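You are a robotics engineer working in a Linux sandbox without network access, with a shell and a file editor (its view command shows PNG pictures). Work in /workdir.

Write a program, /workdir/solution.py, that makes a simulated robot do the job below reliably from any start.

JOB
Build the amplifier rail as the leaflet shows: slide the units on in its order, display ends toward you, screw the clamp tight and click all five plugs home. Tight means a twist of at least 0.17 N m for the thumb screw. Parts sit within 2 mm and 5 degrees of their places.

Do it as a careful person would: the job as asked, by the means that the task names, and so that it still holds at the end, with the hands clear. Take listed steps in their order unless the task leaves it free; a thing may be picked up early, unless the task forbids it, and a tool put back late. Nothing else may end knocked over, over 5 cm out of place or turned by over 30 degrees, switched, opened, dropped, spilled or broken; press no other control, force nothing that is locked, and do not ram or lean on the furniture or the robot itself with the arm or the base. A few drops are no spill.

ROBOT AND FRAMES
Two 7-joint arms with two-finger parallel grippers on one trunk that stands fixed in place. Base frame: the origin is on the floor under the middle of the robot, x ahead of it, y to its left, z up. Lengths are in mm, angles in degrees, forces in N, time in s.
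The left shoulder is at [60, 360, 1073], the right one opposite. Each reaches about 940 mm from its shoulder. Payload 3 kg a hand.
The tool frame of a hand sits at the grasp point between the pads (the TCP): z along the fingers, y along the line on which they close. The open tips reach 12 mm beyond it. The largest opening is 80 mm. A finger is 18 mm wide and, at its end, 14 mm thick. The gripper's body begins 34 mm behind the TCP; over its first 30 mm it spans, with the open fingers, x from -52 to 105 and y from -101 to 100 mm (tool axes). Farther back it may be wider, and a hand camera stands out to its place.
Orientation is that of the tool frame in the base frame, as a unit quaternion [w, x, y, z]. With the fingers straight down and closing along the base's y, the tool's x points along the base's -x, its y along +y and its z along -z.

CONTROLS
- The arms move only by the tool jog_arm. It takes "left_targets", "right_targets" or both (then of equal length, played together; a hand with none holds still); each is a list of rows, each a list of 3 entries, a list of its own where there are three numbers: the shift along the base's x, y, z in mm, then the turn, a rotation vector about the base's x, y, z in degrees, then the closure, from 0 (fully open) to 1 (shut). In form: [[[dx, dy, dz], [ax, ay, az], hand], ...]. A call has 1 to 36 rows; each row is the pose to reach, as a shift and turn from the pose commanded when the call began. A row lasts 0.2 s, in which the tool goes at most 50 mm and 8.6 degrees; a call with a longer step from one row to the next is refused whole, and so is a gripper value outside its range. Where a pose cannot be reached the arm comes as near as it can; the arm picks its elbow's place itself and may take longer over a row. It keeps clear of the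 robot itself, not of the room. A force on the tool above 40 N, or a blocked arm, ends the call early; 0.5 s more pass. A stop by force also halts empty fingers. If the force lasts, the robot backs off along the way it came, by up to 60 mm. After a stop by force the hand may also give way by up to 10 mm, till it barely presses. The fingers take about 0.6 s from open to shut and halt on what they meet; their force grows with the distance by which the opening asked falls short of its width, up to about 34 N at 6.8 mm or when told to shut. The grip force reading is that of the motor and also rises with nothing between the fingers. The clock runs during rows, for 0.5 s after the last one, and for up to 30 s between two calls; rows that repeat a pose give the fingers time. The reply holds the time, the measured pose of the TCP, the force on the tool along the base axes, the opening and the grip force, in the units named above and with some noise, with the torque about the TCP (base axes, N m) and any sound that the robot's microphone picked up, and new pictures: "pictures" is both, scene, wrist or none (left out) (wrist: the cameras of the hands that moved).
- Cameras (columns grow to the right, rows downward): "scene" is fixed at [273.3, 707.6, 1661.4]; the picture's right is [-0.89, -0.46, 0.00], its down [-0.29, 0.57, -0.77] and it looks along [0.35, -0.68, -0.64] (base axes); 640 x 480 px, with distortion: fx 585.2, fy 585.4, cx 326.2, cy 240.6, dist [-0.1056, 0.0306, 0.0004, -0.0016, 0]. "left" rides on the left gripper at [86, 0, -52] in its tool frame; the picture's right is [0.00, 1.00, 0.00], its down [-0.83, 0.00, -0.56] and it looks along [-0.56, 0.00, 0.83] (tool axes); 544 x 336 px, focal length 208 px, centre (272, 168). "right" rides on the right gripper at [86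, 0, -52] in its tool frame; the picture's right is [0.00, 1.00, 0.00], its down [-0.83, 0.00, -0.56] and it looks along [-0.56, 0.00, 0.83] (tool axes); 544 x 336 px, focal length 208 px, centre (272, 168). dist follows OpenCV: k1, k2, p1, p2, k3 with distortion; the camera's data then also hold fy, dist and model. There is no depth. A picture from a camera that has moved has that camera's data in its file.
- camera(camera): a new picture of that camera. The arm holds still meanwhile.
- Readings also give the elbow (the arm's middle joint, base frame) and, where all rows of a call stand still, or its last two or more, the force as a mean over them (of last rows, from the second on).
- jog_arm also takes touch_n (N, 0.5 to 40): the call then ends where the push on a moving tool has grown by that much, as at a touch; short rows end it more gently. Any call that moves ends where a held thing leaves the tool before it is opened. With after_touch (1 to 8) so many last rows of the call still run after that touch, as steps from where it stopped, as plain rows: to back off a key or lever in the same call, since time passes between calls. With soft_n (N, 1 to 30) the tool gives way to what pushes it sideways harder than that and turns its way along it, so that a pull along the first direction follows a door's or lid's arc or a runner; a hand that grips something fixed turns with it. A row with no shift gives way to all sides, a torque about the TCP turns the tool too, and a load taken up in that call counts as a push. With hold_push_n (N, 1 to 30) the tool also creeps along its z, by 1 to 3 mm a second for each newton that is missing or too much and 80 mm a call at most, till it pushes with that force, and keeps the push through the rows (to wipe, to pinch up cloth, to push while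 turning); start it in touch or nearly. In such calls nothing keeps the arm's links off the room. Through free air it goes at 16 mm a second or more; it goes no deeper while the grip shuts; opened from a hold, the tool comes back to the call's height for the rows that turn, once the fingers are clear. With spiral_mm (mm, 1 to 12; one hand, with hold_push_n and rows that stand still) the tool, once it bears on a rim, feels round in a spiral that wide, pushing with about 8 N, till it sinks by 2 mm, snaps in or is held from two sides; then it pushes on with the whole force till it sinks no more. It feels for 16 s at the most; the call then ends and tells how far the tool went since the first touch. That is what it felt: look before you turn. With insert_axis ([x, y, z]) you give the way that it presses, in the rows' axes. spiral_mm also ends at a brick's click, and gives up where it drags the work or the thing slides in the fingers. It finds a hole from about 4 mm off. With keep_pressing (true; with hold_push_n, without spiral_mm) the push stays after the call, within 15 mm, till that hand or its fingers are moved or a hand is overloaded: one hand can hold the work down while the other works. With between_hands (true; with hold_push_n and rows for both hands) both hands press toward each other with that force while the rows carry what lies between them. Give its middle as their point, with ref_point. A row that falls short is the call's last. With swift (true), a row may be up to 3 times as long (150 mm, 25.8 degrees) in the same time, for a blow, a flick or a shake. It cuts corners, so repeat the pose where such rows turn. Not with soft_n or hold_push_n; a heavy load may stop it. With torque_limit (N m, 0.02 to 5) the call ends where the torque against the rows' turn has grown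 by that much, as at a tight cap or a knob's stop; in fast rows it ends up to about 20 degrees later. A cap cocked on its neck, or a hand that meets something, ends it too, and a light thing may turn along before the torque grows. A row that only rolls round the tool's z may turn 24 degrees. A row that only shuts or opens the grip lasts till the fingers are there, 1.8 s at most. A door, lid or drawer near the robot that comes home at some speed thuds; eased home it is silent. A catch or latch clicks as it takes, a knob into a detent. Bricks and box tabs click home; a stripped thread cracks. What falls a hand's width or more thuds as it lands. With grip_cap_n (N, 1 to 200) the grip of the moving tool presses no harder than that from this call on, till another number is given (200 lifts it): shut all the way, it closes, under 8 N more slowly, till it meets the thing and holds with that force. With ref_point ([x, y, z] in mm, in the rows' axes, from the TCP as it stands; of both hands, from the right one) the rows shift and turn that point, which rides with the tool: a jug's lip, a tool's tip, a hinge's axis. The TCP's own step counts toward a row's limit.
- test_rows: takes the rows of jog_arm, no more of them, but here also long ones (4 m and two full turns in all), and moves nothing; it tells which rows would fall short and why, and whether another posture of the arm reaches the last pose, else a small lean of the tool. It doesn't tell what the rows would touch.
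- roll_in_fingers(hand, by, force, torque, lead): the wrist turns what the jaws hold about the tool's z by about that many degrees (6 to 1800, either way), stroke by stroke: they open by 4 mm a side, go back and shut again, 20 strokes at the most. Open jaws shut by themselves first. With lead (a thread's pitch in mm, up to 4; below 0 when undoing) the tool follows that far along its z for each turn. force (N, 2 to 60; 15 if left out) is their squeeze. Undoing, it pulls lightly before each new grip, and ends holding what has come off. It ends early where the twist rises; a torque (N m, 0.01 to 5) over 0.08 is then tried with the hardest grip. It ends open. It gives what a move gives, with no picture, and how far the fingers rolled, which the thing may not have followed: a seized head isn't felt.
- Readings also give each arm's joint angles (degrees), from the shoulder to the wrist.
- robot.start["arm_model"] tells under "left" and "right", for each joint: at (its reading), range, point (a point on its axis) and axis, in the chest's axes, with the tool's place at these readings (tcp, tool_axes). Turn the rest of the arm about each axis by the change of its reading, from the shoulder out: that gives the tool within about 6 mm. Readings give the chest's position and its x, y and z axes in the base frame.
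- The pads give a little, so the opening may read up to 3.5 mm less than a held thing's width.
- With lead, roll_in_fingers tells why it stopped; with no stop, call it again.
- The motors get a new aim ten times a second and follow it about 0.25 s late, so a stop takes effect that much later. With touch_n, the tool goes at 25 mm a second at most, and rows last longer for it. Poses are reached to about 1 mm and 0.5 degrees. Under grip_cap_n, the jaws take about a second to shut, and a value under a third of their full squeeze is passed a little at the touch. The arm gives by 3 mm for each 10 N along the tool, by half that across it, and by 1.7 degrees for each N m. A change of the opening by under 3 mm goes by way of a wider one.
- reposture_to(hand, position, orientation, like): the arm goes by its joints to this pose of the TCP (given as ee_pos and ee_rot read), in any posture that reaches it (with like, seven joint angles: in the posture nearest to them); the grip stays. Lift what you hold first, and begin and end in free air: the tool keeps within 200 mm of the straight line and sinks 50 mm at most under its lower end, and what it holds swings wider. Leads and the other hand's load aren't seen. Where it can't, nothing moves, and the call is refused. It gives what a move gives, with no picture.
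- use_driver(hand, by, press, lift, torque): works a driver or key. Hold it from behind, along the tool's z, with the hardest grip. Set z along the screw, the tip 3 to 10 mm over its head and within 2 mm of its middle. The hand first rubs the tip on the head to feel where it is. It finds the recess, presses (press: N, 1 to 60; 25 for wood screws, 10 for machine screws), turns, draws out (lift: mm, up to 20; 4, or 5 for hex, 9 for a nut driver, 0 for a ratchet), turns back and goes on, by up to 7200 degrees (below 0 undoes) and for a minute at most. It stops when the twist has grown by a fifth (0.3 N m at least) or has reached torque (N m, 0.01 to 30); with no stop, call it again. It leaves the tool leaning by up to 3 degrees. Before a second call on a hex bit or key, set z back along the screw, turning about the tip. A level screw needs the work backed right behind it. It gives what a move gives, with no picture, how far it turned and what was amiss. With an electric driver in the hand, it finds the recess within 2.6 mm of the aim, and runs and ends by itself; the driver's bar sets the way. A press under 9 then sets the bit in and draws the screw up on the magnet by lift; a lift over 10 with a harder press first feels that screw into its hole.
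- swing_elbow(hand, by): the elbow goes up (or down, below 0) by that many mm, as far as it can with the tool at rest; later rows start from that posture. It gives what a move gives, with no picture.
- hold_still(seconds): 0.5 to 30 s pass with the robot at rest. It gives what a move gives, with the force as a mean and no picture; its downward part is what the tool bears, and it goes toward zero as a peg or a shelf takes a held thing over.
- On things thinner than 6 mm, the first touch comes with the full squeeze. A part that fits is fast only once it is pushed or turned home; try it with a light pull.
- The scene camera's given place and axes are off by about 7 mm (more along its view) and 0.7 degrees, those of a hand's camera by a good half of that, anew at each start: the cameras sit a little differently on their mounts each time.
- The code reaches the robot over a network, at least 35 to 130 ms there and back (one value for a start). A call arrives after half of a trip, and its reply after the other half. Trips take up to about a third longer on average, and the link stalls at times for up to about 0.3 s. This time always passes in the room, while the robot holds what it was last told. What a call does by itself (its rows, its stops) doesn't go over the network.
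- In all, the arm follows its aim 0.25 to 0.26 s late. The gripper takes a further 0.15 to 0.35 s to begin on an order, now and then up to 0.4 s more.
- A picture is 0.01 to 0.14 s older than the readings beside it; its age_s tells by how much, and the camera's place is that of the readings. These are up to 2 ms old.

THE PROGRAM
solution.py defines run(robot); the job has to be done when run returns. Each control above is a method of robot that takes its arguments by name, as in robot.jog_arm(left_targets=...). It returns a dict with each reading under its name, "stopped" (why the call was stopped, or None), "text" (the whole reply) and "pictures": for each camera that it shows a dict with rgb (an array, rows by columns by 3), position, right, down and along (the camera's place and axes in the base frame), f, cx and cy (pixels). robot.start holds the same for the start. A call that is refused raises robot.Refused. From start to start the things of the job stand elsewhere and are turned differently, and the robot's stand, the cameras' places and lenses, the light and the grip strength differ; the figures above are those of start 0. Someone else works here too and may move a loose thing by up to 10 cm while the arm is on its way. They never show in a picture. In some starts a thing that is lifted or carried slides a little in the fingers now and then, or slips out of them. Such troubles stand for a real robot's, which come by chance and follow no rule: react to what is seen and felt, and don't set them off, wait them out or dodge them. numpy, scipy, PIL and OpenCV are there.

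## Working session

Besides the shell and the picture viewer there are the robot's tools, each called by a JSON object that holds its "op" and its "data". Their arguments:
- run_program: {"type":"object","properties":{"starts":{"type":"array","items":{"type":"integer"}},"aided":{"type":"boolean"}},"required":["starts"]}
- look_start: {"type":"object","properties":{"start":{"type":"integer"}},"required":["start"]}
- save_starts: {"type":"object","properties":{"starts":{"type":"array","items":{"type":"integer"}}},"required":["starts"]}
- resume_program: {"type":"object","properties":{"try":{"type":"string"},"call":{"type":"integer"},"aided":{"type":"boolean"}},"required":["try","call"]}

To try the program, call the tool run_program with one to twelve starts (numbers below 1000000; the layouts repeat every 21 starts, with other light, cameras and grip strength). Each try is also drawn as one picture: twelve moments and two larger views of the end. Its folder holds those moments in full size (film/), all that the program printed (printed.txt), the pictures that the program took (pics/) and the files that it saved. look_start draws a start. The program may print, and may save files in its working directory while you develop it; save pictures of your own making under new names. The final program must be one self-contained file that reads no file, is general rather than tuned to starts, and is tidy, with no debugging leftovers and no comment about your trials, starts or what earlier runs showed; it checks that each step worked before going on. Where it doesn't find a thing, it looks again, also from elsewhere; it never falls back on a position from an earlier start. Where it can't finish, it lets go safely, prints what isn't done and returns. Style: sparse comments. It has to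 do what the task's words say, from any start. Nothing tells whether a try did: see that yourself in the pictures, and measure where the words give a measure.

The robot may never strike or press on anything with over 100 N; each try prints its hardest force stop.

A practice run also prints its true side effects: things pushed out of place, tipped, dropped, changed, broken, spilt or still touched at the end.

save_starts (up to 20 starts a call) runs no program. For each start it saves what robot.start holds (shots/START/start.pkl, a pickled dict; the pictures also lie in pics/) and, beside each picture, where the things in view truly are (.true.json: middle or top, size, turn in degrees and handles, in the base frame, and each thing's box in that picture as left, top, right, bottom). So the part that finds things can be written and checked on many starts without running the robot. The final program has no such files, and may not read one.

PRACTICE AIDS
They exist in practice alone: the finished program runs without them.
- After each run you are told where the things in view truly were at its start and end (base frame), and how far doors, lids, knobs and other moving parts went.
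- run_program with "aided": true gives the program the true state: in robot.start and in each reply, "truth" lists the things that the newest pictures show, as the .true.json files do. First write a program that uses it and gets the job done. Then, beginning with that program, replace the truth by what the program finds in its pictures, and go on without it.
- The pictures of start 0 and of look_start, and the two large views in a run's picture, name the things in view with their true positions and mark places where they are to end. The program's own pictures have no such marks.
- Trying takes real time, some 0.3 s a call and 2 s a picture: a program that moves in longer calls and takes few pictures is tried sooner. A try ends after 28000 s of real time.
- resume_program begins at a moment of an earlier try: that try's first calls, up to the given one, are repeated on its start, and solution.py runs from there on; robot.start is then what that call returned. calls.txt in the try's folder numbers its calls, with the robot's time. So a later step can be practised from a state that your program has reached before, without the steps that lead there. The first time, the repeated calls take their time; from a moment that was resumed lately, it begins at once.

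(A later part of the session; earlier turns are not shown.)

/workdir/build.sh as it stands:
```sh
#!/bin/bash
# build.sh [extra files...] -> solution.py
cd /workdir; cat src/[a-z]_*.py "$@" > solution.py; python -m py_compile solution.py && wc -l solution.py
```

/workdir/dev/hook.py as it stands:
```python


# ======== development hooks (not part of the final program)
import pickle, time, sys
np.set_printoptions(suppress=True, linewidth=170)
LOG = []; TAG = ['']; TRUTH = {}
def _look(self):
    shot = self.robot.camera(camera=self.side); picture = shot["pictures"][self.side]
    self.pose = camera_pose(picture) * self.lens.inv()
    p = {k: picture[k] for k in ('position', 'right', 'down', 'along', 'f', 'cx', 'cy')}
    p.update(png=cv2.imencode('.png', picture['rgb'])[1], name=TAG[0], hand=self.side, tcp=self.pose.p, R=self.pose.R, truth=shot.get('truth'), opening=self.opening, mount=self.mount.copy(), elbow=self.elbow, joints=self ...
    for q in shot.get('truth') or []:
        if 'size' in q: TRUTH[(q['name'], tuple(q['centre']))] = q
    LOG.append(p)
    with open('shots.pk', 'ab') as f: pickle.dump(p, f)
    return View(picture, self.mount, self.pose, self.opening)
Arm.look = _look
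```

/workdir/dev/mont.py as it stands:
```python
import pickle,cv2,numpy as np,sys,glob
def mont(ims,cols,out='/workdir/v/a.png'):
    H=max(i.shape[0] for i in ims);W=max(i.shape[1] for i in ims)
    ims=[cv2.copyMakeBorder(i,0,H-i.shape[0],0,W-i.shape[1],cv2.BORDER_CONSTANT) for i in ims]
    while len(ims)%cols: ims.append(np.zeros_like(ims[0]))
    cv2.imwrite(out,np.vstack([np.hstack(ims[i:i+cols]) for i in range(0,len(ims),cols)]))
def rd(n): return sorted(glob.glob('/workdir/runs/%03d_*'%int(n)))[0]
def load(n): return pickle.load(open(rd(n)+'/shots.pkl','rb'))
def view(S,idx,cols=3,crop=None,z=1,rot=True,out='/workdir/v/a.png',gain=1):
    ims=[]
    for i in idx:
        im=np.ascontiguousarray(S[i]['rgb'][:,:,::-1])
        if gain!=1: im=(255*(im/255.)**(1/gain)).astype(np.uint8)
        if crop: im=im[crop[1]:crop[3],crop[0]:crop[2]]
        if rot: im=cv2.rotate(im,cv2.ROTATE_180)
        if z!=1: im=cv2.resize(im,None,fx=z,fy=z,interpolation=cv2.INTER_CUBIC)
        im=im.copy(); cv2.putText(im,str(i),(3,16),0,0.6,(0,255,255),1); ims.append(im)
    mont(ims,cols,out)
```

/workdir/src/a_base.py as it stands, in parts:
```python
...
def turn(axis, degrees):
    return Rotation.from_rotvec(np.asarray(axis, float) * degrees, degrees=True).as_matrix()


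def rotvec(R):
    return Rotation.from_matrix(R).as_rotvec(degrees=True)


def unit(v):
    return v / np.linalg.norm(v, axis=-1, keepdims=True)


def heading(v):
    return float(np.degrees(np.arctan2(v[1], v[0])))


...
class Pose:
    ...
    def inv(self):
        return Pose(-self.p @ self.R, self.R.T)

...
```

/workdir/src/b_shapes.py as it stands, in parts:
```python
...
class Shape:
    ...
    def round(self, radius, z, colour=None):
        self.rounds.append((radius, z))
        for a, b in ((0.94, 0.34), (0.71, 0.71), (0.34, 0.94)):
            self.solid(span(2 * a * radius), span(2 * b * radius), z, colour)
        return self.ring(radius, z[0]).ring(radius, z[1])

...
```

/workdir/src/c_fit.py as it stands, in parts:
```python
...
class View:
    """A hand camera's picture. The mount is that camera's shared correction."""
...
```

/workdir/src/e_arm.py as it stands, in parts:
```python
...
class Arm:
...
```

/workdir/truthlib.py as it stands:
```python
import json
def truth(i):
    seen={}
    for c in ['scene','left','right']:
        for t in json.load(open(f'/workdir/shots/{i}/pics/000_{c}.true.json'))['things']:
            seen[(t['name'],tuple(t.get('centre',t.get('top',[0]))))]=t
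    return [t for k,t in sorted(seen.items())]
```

{"op": "run_program", "data": {"starts": [0,1,2,4,5,6,7,8,9,10], "aided": true}}

```text
start 0: the program crashed; ended at 26 s after 13 calls; force stops 0; side effects: door leaf is still touched; picture: runs/024_start0/film.png
truly, at the start (base frame, mm): gateway unit middle [698.0, -513.0, 758.0], turned 56.0 degrees; rail amplifier middle [574.0, -448.0, 759.0], turned 37.0 degrees; rail amplifier middle [801.0, -195.0, 759.0], turned 39.0 degrees; rail amplifier middle [677.0, -297.0, 759.0], turned -104.0 degrees; rail amplifier middle [665.0, -382.0, 759.0], turned -168.0 degrees; end unit middle [908.0, -392.0, 758.0], turned -25.0 degrees; end clamp middle [757.0, -328.0, 750.0], turned -36.0 degrees; terminal plug middle [808.0, -8.0, 752.0], turned -25.0 degrees; amplifier plug middle [802.0, 110.0, 752.0], turned 46.0 degrees; amplifier plug middle [625.0, -51.0, 745.0], turned 47.0 degrees; amplifier plug middle [771.0, 4.0, 752.0], turned 133.0 degrees; amplifier plug middle [809.0, 178.0, 752.0], turned -121.0 degrees; thumb screw middle [594.0, 122.0, 748.0], turned -175.0 degrees; plug board middle [715.0, 102.0, 753.0], turned -90.0 degrees
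truly, at the end (base frame, mm): gateway unit middle [698.0, -513.0, 758.0], turned 56.0 degrees; rail amplifier middle [574.0, -448.0, 759.0], turned 37.0 degrees; rail amplifier middle [801.0, -195.0, 759.0], turned 39.0 degrees; rail amplifier middle [677.0, -297.0, 759.0], turned -104.0 degrees; rail amplifier middle [665.0, -382.0, 759.0], turned -168.0 degrees; end unit middle [908.0, -392.0, 758.0], turned -25.0 degrees; end clamp middle [757.0, -328.0, 750.0], turned -36.0 degrees; terminal plug middle [808.0, -8.0, 752.0], turned -25.0 degrees; amplifier plug middle [802.0, 110.0, 752.0], turned 46.0 degrees; amplifier plug middle [625.0, -51.0, 745.0], turned 47.0 degrees; amplifier plug middle [771.0, 4.0, 752.0], turned 133.0 degrees; amplifier plug middle [809.0, 178.0, 752.0], turned -121.0 degrees; thumb screw middle [594.0, 122.0, 748.0], turned -175.0 degrees; amplifier rail leaflet middle [948.0, -112.0, 873.0], turned -90.0 degrees; blue work shorts middle [673.0, 665.0, 743.0]
rail [720.  -37.4 740. ] 0.83 [ 210.4 -325.3 1364.3]
Traceback (most recent call last):
  File "solution.py", line 966, in run
    TAG[0] = 'tour'; list(b.tour(arm))
                     ~~~~^^^^^^^^^^^^^
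  File "solution.py", line 896, in tour
    self.travel(arm, pose)
    ~~~~~~~~~~~^^^^^^^^^^^
  File "solution.py", line 876, in travel
    arm.go(*self.route(arm, goal), rest=1)
    ~~~~~~^^^^^^^^^^^^^^^^^^^^^^^^^^^^^^^^
  File "solution.py", line 703, in go
    raise Trouble(stopped)
<run_path>.Trouble: stopped in row 8 (right hand): the arm was blocked (forearm on something outside); the commanded pose is now the measured one

start 1: the program ran to its end; ended at 143 s after 72 calls; force stops 0; side effects: none; picture: runs/024_start1/film.png
truly, at the start (base frame, mm): gateway unit middle [569.0, -199.0, 758.0], turned 172.0 degrees; rail amplifier middle [687.0, -368.0, 759.0], turned 121.0 degrees; rail amplifier middle [705.0, -299.0, 759.0], turned 66.0 degrees; rail amplifier middle [657.0, -219.0, 759.0], turned 46.0 degrees; rail amplifier middle [636.0, -125.0, 759.0], turned -149.0 degrees; end unit middle [696.0, -449.0, 758.0], turned 166.0 degrees; end clamp middle [821.0, -500.0, 750.0], turned -17.0 degrees; terminal plug middle [818.0, 31.0, 752.0], turned -88.0 degrees; amplifier plug middle [582.0, -95.0, 752.0], turned -150.0 degrees; amplifier plug middle [762.0, -127.0, 758.0], turned -150.0 degrees; amplifier plug middle [806.0, -114.0, 752.0], turned 81.0 degrees; amplifier plug middle [674.0, 200.0, 752.0], turned 8.0 degrees; thumb screw middle [587.0, 162.0, 748.0], turned -74.0 degrees; plug board middle [715.0, 102.0, 753.0], turned -90.0 degrees
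truly, at the end (base frame, mm): gateway unit middle [569.0, -199.0, 758.0], turned 172.0 degrees; rail amplifier middle [687.0, -368.0, 759.0], turned 121.0 degrees; rail amplifier middle [705.0, -299.0, 759.0], turned 66.0 degrees; rail amplifier middle [657.0, -219.0, 759.0], turned 46.0 degrees; rail amplifier middle [636.0, -125.0, 759.0], turned -149.0 degrees; end unit middle [696.0, -449.0, 758.0], turned 166.0 degrees; end clamp middle [821.0, -500.0, 750.0], turned -17.0 degrees; terminal plug middle [818.0, 31.0, 752.0], turned -88.0 degrees; amplifier plug middle [582.0, -95.0, 752.0], turned -150.0 degrees; amplifier plug middle [762.0, -127.0, 758.0], turned -150.0 degrees; amplifier plug middle [806.0, -114.0, 752.0], turned 81.0 degrees; amplifier plug middle [674.0, 200.0, 752.0], turned 8.0 degrees; thumb screw middle [587.0, 162.0, 748.0], turned -74.0 degrees; amplifier rail leaflet middle [957.0, -77.0, 873.0], turned -91.0 degrees; blue work shorts middle [673.0, 665.0, 743.0]
rail [727.2 -33.  740. ] 0.72 [ 207.4 -315.5 1361.3]
close end unit [696.0, -449.0, 758.0] stopped in row 10 (right hand): the arm was blocked (forearm on something outside); the commanded pose is now the measured one
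close end clamp [821.0, -500.0, 750.0] stopped in row 5 (right hand): the arm was blocked; the commanded pose is now the measured one
elbow y min 232.7121785109507

start 2: the program crashed; ended at 23 s after 13 calls; force stops 0; side effects: door leaf is still touched; picture: runs/024_start2/film.png
truly, at the start (base frame, mm): gateway unit middle [835.0, -383.0, 758.0], turned 87.0 degrees; rail amplifier middle [674.0, -266.0, 759.0], turned 113.0 degrees; rail amplifier middle [651.0, -74.0, 759.0], turned 97.0 degrees; rail amplifier middle [682.0, -152.0, 759.0], turned 116.0 degrees; rail amplifier middle [685.0, -376.0, 759.0], turned -106.0 degrees; end unit middle [838.0, -228.0, 758.0], turned 12.0 degrees; end clamp middle [725.0, -530.0, 750.0], turned 0.0 degrees; terminal plug middle [764.0, 218.0, 752.0], turned 26.0 degrees; amplifier plug middle [852.0, 74.0, 752.0], turned -14.0 degrees; amplifier plug middle [663.0, -21.0, 752.0], turned 89.0 degrees; amplifier plug middle [860.0, -35.0, 752.0], turned -88.0 degrees; amplifier plug middle [745.0, -174.0, 758.0], turned -71.0 degrees; thumb screw middle [658.0, 35.0, 751.0], turned -115.0 degrees; blue work shorts middle [723.0, 665.0, 743.0]
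truly, at the end (base frame, mm): gateway unit middle [835.0, -383.0, 758.0], turned 87.0 degrees; rail amplifier middle [674.0, -266.0, 759.0], turned 113.0 degrees; rail amplifier middle [651.0, -74.0, 759.0], turned 97.0 degrees; rail amplifier middle [682.0, -152.0, 759.0], turned 116.0 degrees; rail amplifier middle [685.0, -376.0, 759.0], turned -106.0 degrees; end unit middle [838.0, -228.0, 758.0], turned 12.0 degrees; end clamp middle [725.0, -530.0, 750.0], turned 0.0 degrees; terminal plug middle [764.0, 218.0, 752.0], turned 26.0 degrees; amplifier plug middle [852.0, 74.0, 752.0], turned -14.0 degrees; amplifier plug middle [663.0, -21.0, 752.0], turned 89.0 degrees; amplifier plug middle [860.0, -35.0, 752.0], turned -88.0 degrees; amplifier plug middle [745.0, -174.0, 758.0], turned -71.0 degrees; thumb screw middle [658.0, 35.0, 751.0], turned -115.0 degrees; amplifier rail leaflet middle [1007.0, -60.0, 873.0], turned -97.0 degrees
rail [781.8 -60.5 740. ] 0.52 [ 211.3 -327.3 1362.7]
Traceback (most recent call last):
  File "solution.py", line 966, in run
    TAG[0] = 'tour'; list(b.tour(arm))
                     ~~~~^^^^^^^^^^^^^
  File "solution.py", line 896, in tour
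    self.travel(arm, pose)
    ~~~~~~~~~~~^^^^^^^^^^^
  File "solution.py", line 876, in travel
    arm.go(*self.route(arm, goal), rest=1)
    ~~~~~~^^^^^^^^^^^^^^^^^^^^^^^^^^^^^^^^
  File "solution.py", line 703, in go
    raise Trouble(stopped)
<run_path>.Trouble: stopped in row 8 (right hand): the arm was blocked (forearm on something outside); the commanded pose is now the measured one

start 4: the program ran to its end; ended at 152 s after 75 calls; force stops 0; side effects: door leaf is still touched; picture: runs/024_start4/film.png
truly, at the start (base frame, mm): gateway unit middle [636.0, -104.0, 758.0], turned 37.0 degrees; rail amplifier middle [682.0, -286.0, 759.0], turned 6.0 degrees; rail amplifier middle [788.0, -338.0, 759.0], turned -72.0 degrees; rail amplifier middle [645.0, -529.0, 759.0], turned 171.0 degrees; rail amplifier middle [717.0, -433.0, 759.0], turned -89.0 degrees; end unit middle [746.0, -276.0, 758.0], turned 129.0 degrees; end clamp middle [606.0, -429.0, 750.0], turned 154.0 degrees; terminal plug middle [679.0, 113.0, 752.0], turned 119.0 degrees; amplifier plug middle [716.0, -132.0, 752.0], turned 103.0 degrees; amplifier plug middle [664.0, -184.0, 752.0], turned -140.0 degrees; amplifier plug middle [652.0, -11.0, 752.0], turned 103.0 degrees; amplifier plug middle [806.0, 18.0, 752.0], turned 33.0 degrees; thumb screw middle [624.0, 54.0, 748.0], turned 147.0 degrees; plug board middle [765.0, 102.0, 753.0], turned -90.0 degrees; door middle [-1.0, -566.0, 999.0], turned to 0.0 degrees (shut 0.0, open 100.0)
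truly, at the end (base frame, mm): gateway unit middle [636.0, -104.0, 758.0], turned 37.0 degrees; rail amplifier middle [682.0, -286.0, 759.0], turned 6.0 degrees; rail amplifier middle [788.0, -338.0, 759.0], turned -72.0 degrees; rail amplifier middle [645.0, -529.0, 759.0], turned 171.0 degrees; end unit middle [746.0, -276.0, 758.0], turned 129.0 degrees; end clamp middle [606.0, -429.0, 750.0], turned 154.0 degrees; terminal plug middle [679.0, 113.0, 752.0], turned 119.0 degrees; amplifier plug middle [716.0, -132.0, 752.0], turned 103.0 degrees; amplifier plug middle [664.0, -184.0, 752.0], turned -140.0 degrees; amplifier plug middle [652.0, -11.0, 752.0], turned 103.0 degrees; amplifier plug middle [806.0, 18.0, 752.0], turned 33.0 degrees; thumb screw middle [624.0, 54.0, 748.0], turned 147.0 degrees; amplifier rail leaflet middle [956.0, -179.0, 873.0], turned -95.0 degrees; plug board middle [765.0, 102.0, 753.0], turned -90.0 degrees
truly, parts that move: door turns from 0 (shut) to 100 (open) degrees: 0 at the start, 0 to 0 on the way, 0 at the end
rail [777.6 -33.  740. ] 0.66 [ 207.  -317.3 1362. ]
close end clamp [606.0, -429.0, 750.0] stopped in row 4 (right hand): the arm was blocked (forearm on something outside); the commanded pose is now the measured one
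elbow y min 218.73578078244992

start 5: the program ran to its end; ended at 142 s after 72 calls; force stops 0; side effects: door leaf is still touched; picture: runs/024_start5/film.png
truly, at the start (base frame, mm): gateway unit middle [619.0, -457.0, 758.0], turned 48.0 degrees; rail amplifier middle [607.0, -199.0, 759.0], turned 83.0 degrees; rail amplifier middle [940.0, -487.0, 759.0], turned 166.0 degrees; rail amplifier middle [644.0, -341.0, 759.0], turned -65.0 degrees; rail amplifier middle [616.0, -271.0, 759.0], turned 154.0 degrees; end unit middle [739.0, -352.0, 758.0], turned -66.0 degrees; end clamp middle [693.0, -513.0, 750.0], turned 4.0 degrees; terminal plug middle [724.0, -220.0, 769.0], turned -108.0 degrees; amplifier plug middle [812.0, 56.0, 752.0], turned 68.0 degrees; amplifier plug middle [629.0, 106.0, 752.0], turned -166.0 degrees; amplifier plug middle [764.0, 156.0, 752.0], turned -43.0 degrees; amplifier plug middle [607.0, 8.0, 752.0], turned 179.0 degrees; thumb screw middle [774.0, -285.0, 748.0], turned 60.0 degrees; plug board middle [715.0, 52.0, 753.0], turned -90.0 degrees; amplifier rail leaflet middle [959.0, -111.0, 873.0], turned -91.0 degrees
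truly, at the end (base frame, mm): gateway unit middle [619.0, -457.0, 758.0], turned 48.0 degrees; rail amplifier middle [607.0, -199.0, 759.0], turned 83.0 degrees; rail amplifier middle [644.0, -341.0, 759.0], turned -65.0 degrees; rail amplifier middle [616.0, -271.0, 759.0], turned 154.0 degrees; end unit middle [739.0, -352.0, 758.0], turned -66.0 degrees; end clamp middle [693.0, -513.0, 750.0], turned 4.0 degrees; terminal plug middle [724.0, -220.0, 769.0], turned -108.0 degrees; amplifier plug middle [812.0, 56.0, 752.0], turned 68.0 degrees; amplifier plug middle [629.0, 106.0, 752.0], turned -166.0 degrees; amplifier plug middle [764.0, 156.0, 752.0], turned -43.0 degrees; thumb screw middle [774.0, -285.0, 748.0], turned 60.0 degrees; amplifier rail leaflet middle [959.0, -111.0, 873.0], turned -91.0 degrees
rail [722.6 -91.1 740. ] 0.76 [ 208.5 -324.1 1362.2]
close gateway unit [619.0, -457.0, 758.0] stopped in row 15 (right hand): the arm was blocked (forearm on something outside); the commanded pose is now the measured one
close rail amplifier [940.0, -487.0, 759.0] stopped in row 3 (right hand): the arm was blocked; the commanded pose is now the measured one
close end clamp [693.0, -513.0, 750.0] stopped in row 4 (right hand): the arm was blocked; the commanded pose is now the measured one
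elbow y min 261.21821672618796

start 6: the program ran to its end; ended at 145 s after 73 calls; force stops 0; side effects: door leaf is still touched; picture: runs/024_start6/film.png
truly, at the start (base frame, mm): gateway unit middle [629.0, -264.0, 758.0], turned 18.0 degrees; rail amplifier middle [745.0, -258.0, 759.0], turned -11.0 degrees; rail amplifier middle [611.0, -52.0, 759.0], turned 165.0 degrees; rail amplifier middle [771.0, -423.0, 759.0], turned -62.0 degrees; rail amplifier middle [581.0, -468.0, 759.0], turned 100.0 degrees; end unit middle [758.0, -333.0, 758.0], turned 110.0 degrees; end clamp middle [562.0, -391.0, 750.0], turned 96.0 degrees; terminal plug middle [606.0, 117.0, 752.0], turned 178.0 degrees; amplifier plug middle [643.0, -169.0, 745.0], turned 3.0 degrees; amplifier plug middle [624.0, 180.0, 752.0], turned 160.0 degrees; amplifier plug middle [816.0, 44.0, 752.0], turned -47.0 degrees; amplifier plug middle [743.0, 188.0, 752.0], turned 66.0 degrees; thumb screw middle [760.0, -162.0, 755.0], turned 147.0 degrees; plug board middle [715.0, 102.0, 753.0], turned -90.0 degrees
truly, at the end (base frame, mm): gateway unit middle [629.0, -264.0, 758.0], turned 18.0 degrees; rail amplifier middle [745.0, -258.0, 759.0], turned -11.0 degrees; rail amplifier middle [611.0, -52.0, 759.0], turned 165.0 degrees; rail amplifier middle [771.0, -423.0, 759.0], turned -62.0 degrees; rail amplifier middle [581.0, -468.0, 759.0], turned 100.0 degrees; end unit middle [758.0, -333.0, 758.0], turned 110.0 degrees; end clamp middle [562.0, -391.0, 750.0], turned 96.0 degrees; terminal plug middle [606.0, 117.0, 752.0], turned 178.0 degrees; amplifier plug middle [643.0, -169.0, 745.0], turned 3.0 degrees; amplifier plug middle [624.0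, 180.0, 752.0], turned 160.0 degrees; amplifier plug middle [816.0, 44.0, 752.0], turned -47.0 degrees; amplifier plug middle [743.0, 188.0, 752.0], turned 66.0 degrees; thumb screw middle [760.0, -162.0, 755.0], turned 147.0 degrees; amplifier rail leaflet middle [955.0, -146.0, 873.0], turned -91.0 degrees; plug board middle [715.0, 102.0, 753.0], turned -90.0 degrees; blue work shorts middle [673.0, 665.0, 743.0]
rail [728.1 -35.9 740. ] 0.8 [ 207.4 -317.  1360.4]
close end unit [758.0, -333.0, 758.0] stopped in row 4 (right hand): the arm was blocked (forearm on something outside); the commanded pose is now the measured one
close end clamp [562.0, -391.0, 750.0] stopped in row 4 (right hand): the arm was blocked; the commanded pose is now the measured one
elbow y min 231.8078104693658

start 7: the program crashed; ended at 26 s after 13 calls; force stops 0; side effects: none; picture: runs/024_start7/film.png
truly, at the start (base frame, mm): gateway unit middle [785.0, -287.0, 758.0], turned 124.0 degrees; rail amplifier middle [560.0, -146.0, 759.0], turned -51.0 degrees; rail amplifier middle [819.0, -521.0, 759.0], turned 130.0 degrees; rail amplifier middle [719.0, -350.0, 759.0], turned -169.0 degrees; rail amplifier middle [581.0, -372.0, 759.0], turned 69.0 degrees; end unit middle [658.0, -203.0, 758.0], turned 175.0 degrees; end clamp middle [801.0, -193.0, 750.0], turned 49.0 degrees; terminal plug middle [583.0, 31.0, 752.0], turned -16.0 degrees; amplifier plug middle [694.0, -81.0, 758.0], turned -67.0 degrees; amplifier plug middle [637.0, 26.0, 745.0], turned -91.0 degrees; amplifier plug middle [797.0, -68.0, 752.0], turned 14.0 degrees; amplifier plug middle [655.0, -70.0, 752.0], turned 23.0 degrees; thumb screw middle [580.0, 69.0, 748.0],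 turned -78.0 degrees; plug board middle [735.0, 71.0, 753.0], turned -106.0 degrees
truly, at the end (base frame, mm): gateway unit middle [785.0, -287.0, 758.0], turned 124.0 degrees; rail amplifier middle [560.0, -146.0, 759.0], turned -51.0 degrees; rail amplifier middle [819.0, -521.0, 759.0], turned 130.0 degrees; rail amplifier middle [719.0, -350.0, 759.0], turned -169.0 degrees; rail amplifier middle [581.0, -372.0, 759.0], turned 69.0 degrees; end unit middle [658.0, -203.0, 758.0], turned 175.0 degrees; end clamp middle [801.0, -193.0, 750.0], turned 49.0 degrees; terminal plug middle [583.0, 31.0, 752.0], turned -16.0 degrees; amplifier plug middle [694.0, -81.0, 758.0], turned -67.0 degrees; amplifier plug middle [637.0, 26.0, 745.0], turned -91.0 degrees; amplifier plug middle [797.0, -68.0, 752.0], turned 14.0 degrees; amplifier plug middle [655.0, -70.0, 752.0], turned 23.0 degrees; thumb screw middle [580.0, 69.0, 748.0], turned -78.0 degrees; amplifier rail leaflet middle [949.0, -171.0, 873.0], turned -92.0 degrees; blue work shorts middle [673.0, 665.0, 743.0]
rail [725.5 -34.6 740. ] 0.64 [ 209.3 -331.4 1361.1]
Traceback (most recent call last):
  File "solution.py", line 966, in run
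    TAG[0] = 'tour'; list(b.tour(arm))
                     ~~~~^^^^^^^^^^^^^
  File "solution.py", line 896, in tour
    self.travel(arm, pose)
    ~~~~~~~~~~~^^^^^^^^^^^
  File "solution.py", line 876, in travel
    arm.go(*self.route(arm, goal), rest=1)
    ~~~~~~^^^^^^^^^^^^^^^^^^^^^^^^^^^^^^^^
  File "solution.py", line 703, in go
    raise Trouble(stopped)
<run_path>.Trouble: stopped in row 8 (right hand): the arm was blocked (forearm on something outside); the commanded pose is now the measured one

start 8: the program ran to its end; ended at 128 s after 71 calls; force stops 0; side effects: none; picture: runs/024_start8/film.png
truly, at the start (base frame, mm): gateway unit middle [836.0, -158.0, 758.0], turned 2.0 degrees; rail amplifier middle [622.0, -324.0, 759.0], turned 136.0 degrees; rail amplifier middle [776.0, -438.0, 759.0], turned 91.0 degrees; rail amplifier middle [642.0, -404.0, 759.0], turned 82.0 degrees; rail amplifier middle [635.0, -504.0, 759.0], turned -175.0 degrees; end unit middle [941.0, -393.0, 758.0], turned -17.0 degrees; end clamp middle [810.0, -301.0, 750.0], turned 66.0 degrees; terminal plug middle [666.0, -92.0, 752.0], turned 144.0 degrees; amplifier plug middle [678.0, 79.0, 752.0], turned 152.0 degrees; amplifier plug middle [667.0, -160.0, 752.0], turned 2.0 degrees; amplifier plug middle [688.0, 122.0, 745.0], turned -15.0 degrees; amplifier plug middle [664.0, -268.0, 752.0], turned 15.0 degrees; thumb screw middle [661.0, -51.0, 749.0], turned -146.0 degrees; plug board middle [794.0, 91.0, 753.0], turned -82.0 degrees
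truly, at the end (base frame, mm): gateway unit middle [836.0, -158.0, 758.0], turned 2.0 degrees; rail amplifier middle [622.0, -324.0, 759.0], turned 136.0 degrees; rail amplifier middle [776.0, -438.0, 759.0], turned 91.0 degrees; rail amplifier middle [642.0, -404.0, 759.0], turned 82.0 degrees; end unit middle [941.0, -393.0, 758.0], turned -17.0 degrees; end clamp middle [810.0, -301.0, 750.0], turned 66.0 degrees; terminal plug middle [666.0, -92.0, 752.0], turned 144.0 degrees; amplifier plug middle [678.0, 79.0, 752.0], turned 152.0 degrees; amplifier plug middle [667.0, -160.0, 752.0], turned 2.0 degrees; amplifier plug middle [688.0, 122.0, 745.0], turned -15.0 degrees; amplifier plug middle [664.0, -268.0, 752.0], turned 15.0 degrees; thumb screw middle [661.0, -51.0, 749.0], turned -146.0 degrees; amplifier rail leaflet middle [1003.0, -121.0, 873.0], turned -88.0 degrees
rail [769.5 -35.2 740. ] 0.58 [ 209.2 -315.9 1357.9]
close amplifier plug [664.0, -268.0, 752.0] stopped in row 16 (right hand): the arm was blocked (forearm on something outside); the commanded pose is now the measured one
close end clamp [810.0, -301.0, 750.0] stopped in row 3 (right hand): the arm was blocked (forearm on something outside); the commanded pose is now the measured one
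elbow y min 228.96095262601182

start 9: the program ran to its end; ended at 143 s after 77 calls; force stops 0; side effects: none; picture: runs/024_start9/film.png
truly, at the start (base frame, mm): gateway unit middle [616.0, -177.0, 758.0], turned 48.0 degrees; rail amplifier middle [648.0, -626.0, 759.0], turned 15.0 degrees; rail amplifier middle [734.0, -399.0, 759.0], turned 2.0 degrees; rail amplifier middle [656.0, -426.0, 759.0], turned 18.0 degrees; rail amplifier middle [797.0, -621.0, 759.0], turned -11.0 degrees; end unit middle [646.0, -310.0, 758.0], turned 143.0 degrees; end clamp middle [587.0, -400.0, 750.0], turned 122.0 degrees; terminal plug middle [690.0, 119.0, 752.0], turned -27.0 degrees; amplifier plug middle [771.0, -185.0, 758.0], turned 148.0 degrees; amplifier plug middle [739.0, -93.0, 745.0], turned -75.0 degrees; amplifier plug middle [754.0, -336.0, 752.0], turned -24.0 degrees; amplifier plug middle [657.0, 107.0, 752.0], turned -23.0 degrees; thumb screw middle [781.0, -257.0, 751.0], turned 120.0 degrees; plug board middle [739.0, -11.0, 753.0], turned -86.0 degrees
truly, at the end (base frame, mm): gateway unit middle [616.0, -177.0, 758.0], turned 48.0 degrees; rail amplifier middle [648.0, -626.0, 759.0], turned 15.0 degrees; rail amplifier middle [734.0, -399.0, 759.0], turned 2.0 degrees; rail amplifier middle [656.0, -426.0, 759.0], turned 18.0 degrees; rail amplifier middle [797.0, -621.0, 759.0], turned -11.0 degrees; end unit middle [646.0, -310.0, 758.0], turned 143.0 degrees; end clamp middle [587.0, -400.0, 750.0], turned 122.0 degrees; terminal plug middle [690.0, 119.0, 752.0], turned -27.0 degrees; amplifier plug middle [771.0, -185.0, 758.0], turned 148.0 degrees; amplifier plug middle [739.0, -93.0, 745.0],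 turned -75.0 degrees; amplifier plug middle [754.0, -336.0, 752.0], turned -24.0 degrees; amplifier plug middle [657.0, 107.0, 752.0], turned -23.0 degrees; thumb screw middle [781.0, -257.0, 751.0], turned 120.0 degrees; amplifier rail leaflet middle [952.0, -258.0, 873.0], turned -87.0 degrees; blue work shorts middle [673.0, 565.0, 743.0]
rail [ 727.8 -135.6  740. ] 0.73 [ 210.5 -326.9 1361.9]
close rail amplifier [797.0, -621.0, 759.0] stopped in row 10 (right hand): the arm was blocked; the commanded pose is now the measured one
close rail amplifier [648.0, -626.0, 759.0] stopped in row 3 (right hand): the arm was blocked (forearm on something outside); the commanded pose is now the measured one
elbow y min 285.58627718812915

start 10: the program ran to its end; ended at 160 s after 82 calls; force stops 0; side effects: none; picture: runs/024_start10/film.png
truly, at the start (base frame, mm): gateway unit middle [641.0, -171.0, 758.0], turned 26.0 degrees; rail amplifier middle [665.0, -344.0, 759.0], turned 46.0 degrees; rail amplifier middle [765.0, -302.0, 759.0], turned -113.0 degrees; rail amplifier middle [788.0, -185.0, 759.0], turned 13.0 degrees; rail amplifier middle [569.0, -420.0, 759.0], turned 169.0 degrees; end unit middle [675.0, -497.0, 758.0], turned 46.0 degrees; end clamp middle [622.0, -417.0, 750.0], turned 33.0 degrees; terminal plug middle [591.0, -75.0, 752.0], turned 77.0 degrees; amplifier plug middle [725.0, -131.0, 762.0], turned -69.0 degrees; amplifier plug middle [646.0, 1.0, 752.0], turned 101.0 degrees; amplifier plug middle [605.0, -22.0, 752.0], turned -167.0 degrees; amplifier plug middle [802.0, -103.0, 752.0], turned 155.0 degrees; thumb screw middle [565.0, 18.0, 748.0], turned 56.0 degrees; plug board middle [715.0,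 52.0, 753.0], turned -90.0 degrees
truly, at the end (base frame, mm): gateway unit middle [641.0, -171.0, 758.0], turned 26.0 degrees; rail amplifier middle [665.0, -344.0, 759.0], turned 46.0 degrees; rail amplifier middle [765.0, -302.0, 759.0], turned -113.0 degrees; rail amplifier middle [788.0, -185.0, 759.0], turned 13.0 degrees; rail amplifier middle [569.0, -420.0, 759.0], turned 169.0 degrees; end unit middle [675.0, -497.0, 758.0], turned 46.0 degrees; end clamp middle [622.0, -417.0, 750.0], turned 33.0 degrees; terminal plug middle [591.0, -75.0, 752.0], turned 77.0 degrees; amplifier plug middle [725.0, -131.0, 762.0], turned -69.0 degrees; amplifier plug middle [646.0, 1.0, 752.0], turned 101.0 degrees; amplifier plug middle [605.0, -22.0, 752.0], turned -167.0 degrees; amplifier plug middle [802.0, -103.0, 752.0], turned 155.0 degrees; thumb screw middle [565.0, 18.0, 748.0], turned 56.0 degrees; amplifier rail leaflet middle [964.0, -187.0, 873.0], turned -92.0 degrees; blue work shorts middle [673.0, 615.0, 743.0]
rail [726.6 -82.9 740. ] 0.5 [ 273.2 -342.7 1321.3]
close end unit [675.0, -497.0, 758.0] stopped in row 14 (right hand): the arm was blocked (forearm on something outside); the commanded pose is now the measured one
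elbow y min 235.3383891330575
```

```bash
cd /workdir; cat runs/023_start3/test_rows.txt
```

```text
{'stopped': None, 'text': 'right hand would fall short: row 2 (row 2: the arm is stretched; short by 589.0 mm and 0.0 degrees; no clear posture reaches the last pose from here)', 'right hand would fall short': 'row 2 (row 2: the arm is stretched; short by 589.0 mm and 0.0 degrees; no clear posture reaches the last pose from here)', 'truth': [{'name': 'gateway unit', 'centre': [826.0, -518.0, 758.0], 'size': [24.0, 72.0, 36.0], 'yaw': -6.0, 'tilt': 0, 'foot_top_z': [740.0, 776.0]}, {'name': 'rail amplifier', 'centre': [630.0, -412.0, 759.0], 'size': [12.0, 72.0, 38.0], 'yaw': -140.0, 'tilt': 0, 'foot_top_z': [740.0, 778.0]}, {'name': 'rail amplifier', 'centre': [642.0, -323.0, 759.0], 'size': [12.0, 72.0, 38.0], 'yaw': -178.0, 'tilt': 0, 'foot_top_z': [740.0, 778.0]}, {'name': 'rail amplifier', 'centre': [750.0, -460.0, 759.0], 'size': [12.0, 72.0, 38.0], 'yaw': 111.0, 'tilt': 0, 'foot_top_z': [740.0, 778.0]}, {'name': 'rail amplifier', 'centre': [639.0, -201.0, 759.0], 'size': [12.0, 72.0, 38.0], 'yaw': 101.0, 'tilt': 0, 'foot_top_z': [740.0, 778.0]}, {'name': 'end unit', 'centre': [794.0, -232.0, 758.0], 'size': [12.0, 72.0, 36.0], 'yaw': -179.0, 'tilt': 0, 'foot_top_z': [740.0, 776.0]}, {'name': 'end clamp', 'centre': [579.0, -313.0, 750.0], 'size': [18.0, 50.0, 20.0], 'yaw': 168.0, 'tilt': 0, 'foot_top_z': [740.0, 760.0]}, {'name': 'terminal plug', 'centre': [678.0, 162.0, 752.0], 'size': [12.0, 24.0, 24.0], 'yaw': -177.0, 'tilt': 0, 'foot_top_z': [740.0, 764.0]}, {'name': 'amplifier plug', 'centre': [794.0, -156.0, 752.0], 'size': [10.0, 18.0, 24.0], 'yaw': 0.0, 'tilt': 0, 'foot_top_z': [740.0, 764.0]}, {'name': 'amplifier plug', 'centre': [577.0, -85.0, 752.0], 'size':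 [10.0, 18.0, 24.0], 'yaw': -143.0, 'tilt': 0, 'foot_top_z': [740.0, 764.0]}, {'name': 'amplifier plug', 'centre': [807.0, 72.0, 752.0], 'size': [10.0, 18.0, 24.0], 'yaw': -90.0, 'tilt': 0, 'foot_top_z': [740.0, 764.0]}, {'name': 'amplifier plug', 'centre': [688.0, -114.0, 758.0], 'size': [10.0, 18.0, 24.0], 'yaw': -109.0, 'tilt': 0, 'foot_top_z': [746.0, 770.0]}, {'name': 'thumb screw', 'centre': [790.0, -39.0, 748.0], 'size': [24.0, 24.0, 58.0], 'yaw': -72.0, 'tilt': 78, 'foot_top_z': [728.0, 769.0]}, {'name': 'amplifier rail leaflet', 'centre': [941.0, -160.0, 873.0], 'size': [420.0, 193.0, 265.0], 'yaw': -88.0, 'tilt': 0, 'foot_top_z': [740.0, 1005.0]}], 'pictures': {}}
```

```bash
cd /workdir; cat >> dev/dv.py <<'E'
def shots(run,start):
    out=[]
    with open(f'/workdir/runs/{run:03d}_start{start}/shots.pk','rb') as f:
        while True:
            try: p=pickle.load(f)
            except EOFError: return out
            p['rgb']=cv2.imdecode(p.pop('png'),cv2.IMREAD_COLOR); out.append(p)
def mkv(s,mount): return View(s,mount,Pose(s['tcp'],s['R']),s['opening'])
np.set_printoptions(suppress=True,linewidth=170)
E
cd dev; python - <<'E'
from dv import *
for st in (0,4):
  for s in shots(24,st):
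    if s['hand']=='right': print(st,s['name'][:22],s['tcp'].round(),round(heading(-s['R'][:,0])),s['joints'],s['elbow'])
print([q for s in shots(24,4) for q in s['truth'] or [] if 'door' in q['name']][:1])
s=pickle.load(open('/workdir/shots/0/start.pkl','rb')); print(s['arm_model']['right'])
import os
print(os.listdir('/workdir/runs/024_start0/film'))
a=[cv2.imread(sorted(glob.glob(f'/workdir/runs/024_start{n}/film/*'))[k]) for n in (0,4) for k in (-1,-2)]
mont(a,2)
E
tail -3 ../runs/024_start0/calls.txt | cut -c1-200
```

```text
0 first [ 600. -220.  920.] 0 [  9.4  13.7   5.2 124.9  -1.9  41.5  15.8] [ 210.4 -325.3 1364.3]
0 tour [689. -67. 899.] -70 [27.6 36.4 -3.2 91.8  2.7 51.9 93.8] [ 286.5 -246.6 1278.5]
0 tour [ 698. -207.  900.] 100 [ -8.1  32.5  24.2 102.1 -17.   48.9 -75.6] [ 294.7 -360.2 1302.1]
0 tour [ 728. -157.  900.] 149 [  -8.6   41.9   31.7   89.5  -25.3   56.  -118.2] [ 327.2 -358.  1261.9]
4 first [ 600. -220.  920.] 0 [ 17.8  13.5  -3.3 125.2   1.2  41.3  13.7] [ 207.  -317.3 1362. ]
4 tour [748. -63. 898.] -70 [ 30.8  48.  -10.7  72.5   9.   60.4  88.9] [ 315.1 -225.  1222.7]
4 tour [ 760. -201.  899.] 100 [ -1.1  41.8  17.7  84.6 -14.4  55.5 -79.5] [ 327.  -338.5 1257.2]
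4 tour [ 788. -151.  900.] 150 [  -0.6   52.1   25.4   68.8  -22.3   63.8 -124. ] [ 356.7 -331.1 1208.6]
4 tour [ 737. -374.  901.] 140 [ -21.8   35.9   23.9   96.3  -17.8   51.5 -131. ] [ 301.8 -419.3 1287.6]
4 tour [ 638. -333.  900.] -20 [  3.2  18.6  -0.5 121.1   0.6  40.1  22.2] [ 241.7 -353.3 1348.9]
4 tour [ 712. -453.  901.] 10 [ -9.5  30.2   1.5 102.1  -1.   47.6 -17.9] [ 285.2 -395.9 1307.1]
4 tour [ 831. -469.  901.] 0 [-7.9 54.9 -0.3 59.   0.4 66.2 -8.7] [ 364.  -402.2 1188.6]
4 tour [ 827. -332.  901.] -60 [ 7.7 52.3 -9.  64.2  8.  64.2 58.4] [ 358.7 -334.2 1200.2]
4 close terminal plug [6 [703.  92. 798.] -40 [34.9 67.   0.2 52.2 -0.1 60.9 74.9] [ 323.3 -177.4 1121.2]
4 close terminal plug [6 [673. 148. 798.] 100 [ 31.4  72.9  18.9  43.6 -20.   65.9 -54.3] [ 322.3 -165.9 1092. ]
4 close thumb screw [624 [618.  79. 813.] 100 [ 21.7  49.5  20.3  86.2 -20.9  48.2 -50.3] [ 320.4 -225.7 1218.7]
4 close thumb screw [624 [601.  48. 814.] -160 [   4.3   51.    38.7   93.9  -39.6   49.9 -140.7] [ 340.4 -286.5 1222.4]
4 close amplifier plug [ [685. -12. 799.] 0 [ 12.5  52.3  20.9  83.9 -22.1  48.   40.8] [ 344.  -269.4 1204.3]
4 close amplifier plug [ [647.  25. 797.] 100 [  2.8  56.4  38.2  86.7 -41.   51.6 -45.2] [ 356.2 -297.3 1194.1]
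4 close gateway unit [63 [631. -69. 805.] 100 [ -8.9  46.8  38.8 103.7 -40.7  44.4 -48.4] [ 337.9 -348.3 1241.3]
4 close gateway unit [63 [ 603. -114.  803.] -160 [ -27.2   51.4   53.6  112.3  -57.6   48.1 -140.8] [ 336.1 -427.3 1230. ]
4 close amplifier plug [ [ 684. -143.  798.] -160 [ -23.9   58.1   50.6   96.8  -54.9   53.1 -150.9] [ 355.4 -420.8 1195. ]
4 close amplifier plug [ [710. -96. 797.] 100 [ -7.2  55.7  36.8  86.7 -39.6  51.4 -57.1] [ 361.7 -348.  1195.2]
4 close amplifier plug [ [ 659. -149.  799.] 100 [-16.7  46.9  38.7 104.7 -41.6  43.8 -55.4] [ 337.7 -390.3 1241.1]
4 close amplifier plug [ [ 697. -183.  797.] 0 [ -3.5  44.1  20.8  99.4 -22.5  40.7  29.1] [ 337.  -348.3 1244.4]
4 close end unit [746.0, [ 779. -275.  804.] 0 [ -7.9  52.9  19.1  80.9 -20.2  49.7  17.2] [ 360.3 -373.6 1199.1]
4 close end unit [746.0, [ 740. -242.  803.] 100 [-20.8  53.3  37.1  90.7 -39.6  49.5 -68.3] [ 346.9 -416.5 1206.6]
[]
{'at': [-8.02, -19.32, 0.66, 148.26, 0.28, 51.07, -7.57], 'range': [[-164.0, 164.0], [-99.0, 99.0], [-164.0, 164.0], [6.0, 174.0], [-164.0, 164.0], [-33.0, 179.0], [-209.0, 119.0]], 'point': [[60.0, -360.0, 0.0], [60.0, -360.0, 0.0], [-43.5, -345.4, 298.2], [33.7, -355.3, 325.5], [381.2, -401.1, 148.4], [381.2, -401.1, 148.4], [468.4, -412.7, 41.4]], 'axis': [[0.0, 0.0, 1.0], [0.1395, 0.9902, 0.0], [-0.3277, 0.0462, 0.9437], [0.1287, 0.9917, -0.0038], [0.7711, -0.1025, -0.6284], [0.1318, 0.9913, 0.0], [-0.0001, 0.0, -1.0]], 'slides': [False, False, False, False, False, False, False], 'tcp': [468.4, -412.7, -58.6], 'tool_axes': [[-1.0, 0.0, 0.0001], [0.0, 1.0, 0.0], [-0.0001, 0.0, -1.0]]}
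['11_26s.png', '05_14s.png', '03_5s.png', '01_0s.png', '09_26s.png', '07_19s.png', '02_5s.png', '10_26s.png', '04_14s.png', '08_26s.png', '00_0s.png', '06_19s.png']
11 23.4 s jog_arm
12 23.6 s camera
13 26.1 s jog_arm
```

View /workdir/v/a.png

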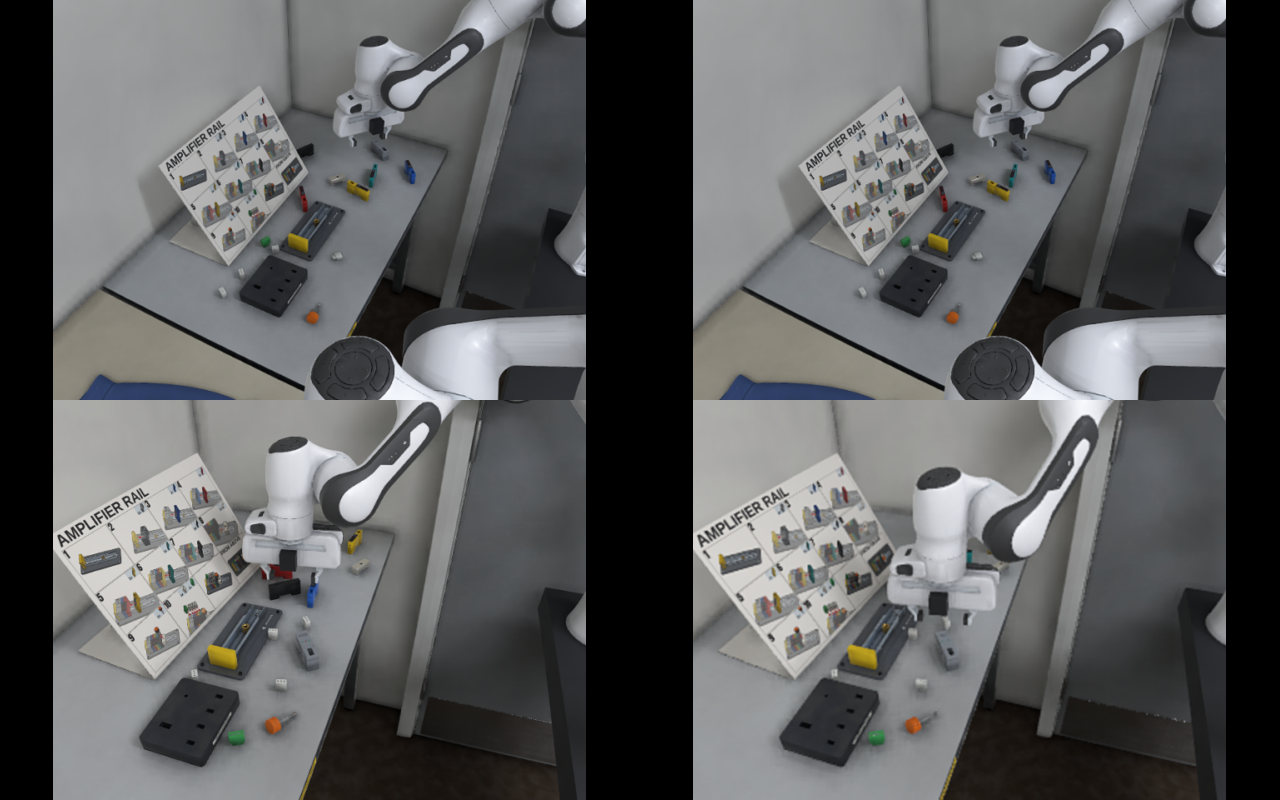

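```bash
cd /workdir/dev; cat > kin.py <<'E'
from dv import *
st=pickle.load(open('/workdir/shots/0/start.pkl','rb'))
class Rb: start=st
def chain(m,q):
    T=Pose(st['chest position'],np.eye(3)); P=[];A=[]
    for p,a,d in zip(np.array(m['point']),unit(np.array(m['axis'])),q-np.array(m['at'])):
        P.append(T(p));A.append(T.R@a); R=turn(a,d); T=T*Pose(p-R@p,R)
    return T*Pose(m['tcp'],np.array(m['tool_axes']).T),np.array(P),np.array(A)
def follow(m,q,goal,W,rest=None,k=0):
    for it in range(3):
        T,P,A=chain(m,q); J=np.vstack([np.radians(np.cross(A,T.p-P)).T,A.T]); e=np.r_[goal.p-T.p,rotvec(goal.R@T.R.T)]
        Ji=W[:,None]*J.T@np.linalg.inv(J@(W[:,None]*J.T)+1e-3*np.eye(6)); q=q+Ji@e
        if rest is not None and it==0: q=q+k*(np.eye(7)-Ji@J)@(rest-q)
    return q
if __name__=='__main__':
  m=st['arm_model']['right']; arm=Arm(Rb,'right')
  for W in (np.ones(7),):
   for n in (4,9):
    S=[s for s in shots(24,n) if s['hand']=='right']
    for a,b in zip(S[:-1],S[1:]):
        A,B=Pose(a['tcp'],a['R']),Pose(b['tcp'],b['R']); arm.aim=A; q=a['joints'].copy(); h=max(A.p[2],B.p[2],815)
        steps=arm.steps([Pose([*A.p[:2],h],A.R),Pose([*B.p[:2],h],B.R),B])
        for p in steps: q=follow(m,q,p,W)
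        T,P,_=chain(m,q)
        print(n,len(steps),b['name'][:8],(q-b['joints']).round(0),(P[3]-b['elbow']).round(0),(chain(m,b['joints'])[1][3]-b['elbow']).round(0),b['joints'][2])
E
python kin.py | head -44
```

```text
4 12 tour [-0. -0.  0.  0. -0. -0.  0.] [ 1. -1.  2.] [ 1. -0.  1.] -10.7
4 25 tour [ 0.  0. -0. -0.  0.  0. -0.] [ 3. -1. -2.] [ 3. -2. -1.] 17.7
4 9 tour [ 0.  0.  0. -0. -0.  0.  0.] [-1.  4. -1.] [-1.  3. -0.] 25.4
4 8 tour [-0. -0.  0.  0. -0.  0.  0.] [-1. -1. -3.] [-1. -1. -3.] 23.9
4 24 tour [-0. -0.  0.  0. -0.  0.  0.] [-3.  2. -3.] [-3.  3. -3.] -0.5
4 6 tour [ 0.  0. -0. -0.  0.  0. -0.] [ 2.  0. -3.] [ 2. -0. -3.] 1.5
4 5 tour [-0.  0.  0. -0. -0.  0.  0.] [-1. -0. -2.] [-1. -0. -1.] -0.3
4 10 tour [ 0. -0. -0.  0.  0. -0.  0.] [-0.  2.  2.] [0. 2. 1.] -9.0
4 14 close te [ 1. -0. -2.  0.  2. -0. -1.] [-1.  5.  0.] [ 2.  2. -1.] 0.2
4 21 close te [-0.  1.  1. -1. -1.  1.  0.] [ 1. -2. -4.] [ 1. -2. -1.] 18.9
4 4 close th [-0.  0.  1. -0. -0.  0.  0.] [-0. -1. -0.] [-1. -0.  1.] 20.3
4 16 close th [ 1. -1. -1.  0.  1. -0. -0.] [-1.  3.  2.] [ 1. -1. -1.] 38.7
4 29 close am [ 14.  -3. -18.   1.  19.  -2. -10.] [-23.  46.  10.] [-0.  2.  1.] 20.9
4 16 close am [ 1. -0. -1. -0.  1. -0. -0.] [-1.  6.  1.] [ 0.  3. -0.] 38.2
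4 5 close ga [-0.  0.  1. -0. -1.  0.  0.] [ 2. -5. -1.] [ 1. -3.  1.] 38.8
4 16 close ga [ 0. -0. -0.  0.  0. -0. -0.] [1. 1. 3.] [ 1. -1.  2.] 53.6
4 4 close am [-0.  0.  1.  0. -1.  0.  0.] [ 1. -2. -1.] [ 1. -1.  0.] 50.6
4 16 close am [ 0. -0. -0. -0.  0. -0. -0.] [0. 1. 1.] [ 0. -0.  1.] 36.8
4 4 close am [ 1. -0. -1. -0.  1. -0. -1.] [-0.  4.  2.] [0. 1. 1.] 38.7
4 16 close am [-0.  0.  1.  0. -1.  0.  0.] [-0. -1.  1.] [-0.  1.  2.] 20.8
4 5 close en [-0.  0.  1. -0. -1.  0.  0.] [-0. -2.  2.] [-0. -1.  2.] 19.1
4 16 close en [ 1. -0. -1. -0.  1. -0. -1.] [4. 2. 4.] [ 4. -1.  2.] 37.1
9 12 tour [-0. -0.  1.  0. -0. -0.  0.] [-1.  0. -2.] [-2.  1. -2.] -5.5
9 25 tour [-0.  0.  0. -0. -0.  0.  0.] [ 0. -3.  0.] [-0. -2.  1.] 21.1
9 9 tour [ 0.  0.  0. -0. -0.  0.  0.] [-2.  0.  2.] [-3.  0.  2.] 29.2
9 8 tour [-0.  0.  0. -0. -0.  0.  0.] [ 1.  1. -0.] [0. 1. 0.] 25.9
9 23 tour [-1. -0.  1.  0. -0. -0.  0.] [ 0. -1.  2.] [1. 0. 2.] 3.5
9 6 tour [-0. -0.  0.  0. -0.  0.  0.] [ 3.  0. -0.] [ 3.  0. -1.] 4.1
9 6 tour [-0. -0.  0.  0. -0. -0.  0.] [ 0.  0. -1.] [ 1.  0. -2.] 2.1
9 10 tour [-0. -0.  0.  0. -0. -0.  0.] [-0. -1.  0.] [ 0. -1. -1.] -7.2
9 16 close te [ 3.  0. -5. -0.  5.  0. -2.] [-3.  7.  0.] [1. 1. 0.] 3.8
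9 29 close te [-1.  1.  2. -1. -2.  1.  0.] [ 3. -2. -5.] [ 2. -2. -1.] 29.6
9 3 close am [ 2. -1. -2. -0.  3. -1. -1.] [-4.  2.  3.] [-1. -3.  2.] 32.8
9 16 close am [-1.  0.  1.  0. -1.  0.  0.] [-3.  0.  2.] [-3.  1.  2.] 16.5
9 7 close am [ 1. -0. -1. -0.  1. -0. -1.] [-1. -0.  1.] [-1. -2.  1.] 17.3
9 16 close am [-0.  0.  1. -0. -1.  0.  0.] [ 1. -2. -1.] [ 0. -0.  1.] 33.0
9 6 close ga [ 1. -0. -1. -0.  1. -0. -1.] [0. 3. 0.] [ 1.  0. -0.] 36.2
9 16 close ga [-1.  0.  1. -0. -1.  0.  0.] [ 2. -2. -2.] [ 1.  0. -1.] 17.2
9 6 close am [-0.  0.  0. -0. -1.  0.  0.] [-1. -1.  0.] [-2.  0.  1.] 15.1
9 16 close am [ 0. -0. -1. -0.  1. -0. -0.] [-1.  4.  1.] [-1.  2.  1.] 32.4
9 4 close th [-0.  0.  0. -0. -0.  0.  0.] [-1.  0. -1.] [-1.  1. -0.] 31.4
9 16 close th [ 0. -0. -0. -0.  0.  0. -0.] [1. 2. 2.] [1. 1. 2.] 14.9
9 6 close en [-0.  0.  0. -0. -0.  0.  0.] [-1. -1. -1.] [-1.  0. -0.] 15.5
9 16 close en [ 1. -0. -1. -0.  1. -0. -1.] [-1.  2.  2.] [-1. -1.  1.] 34.7
```

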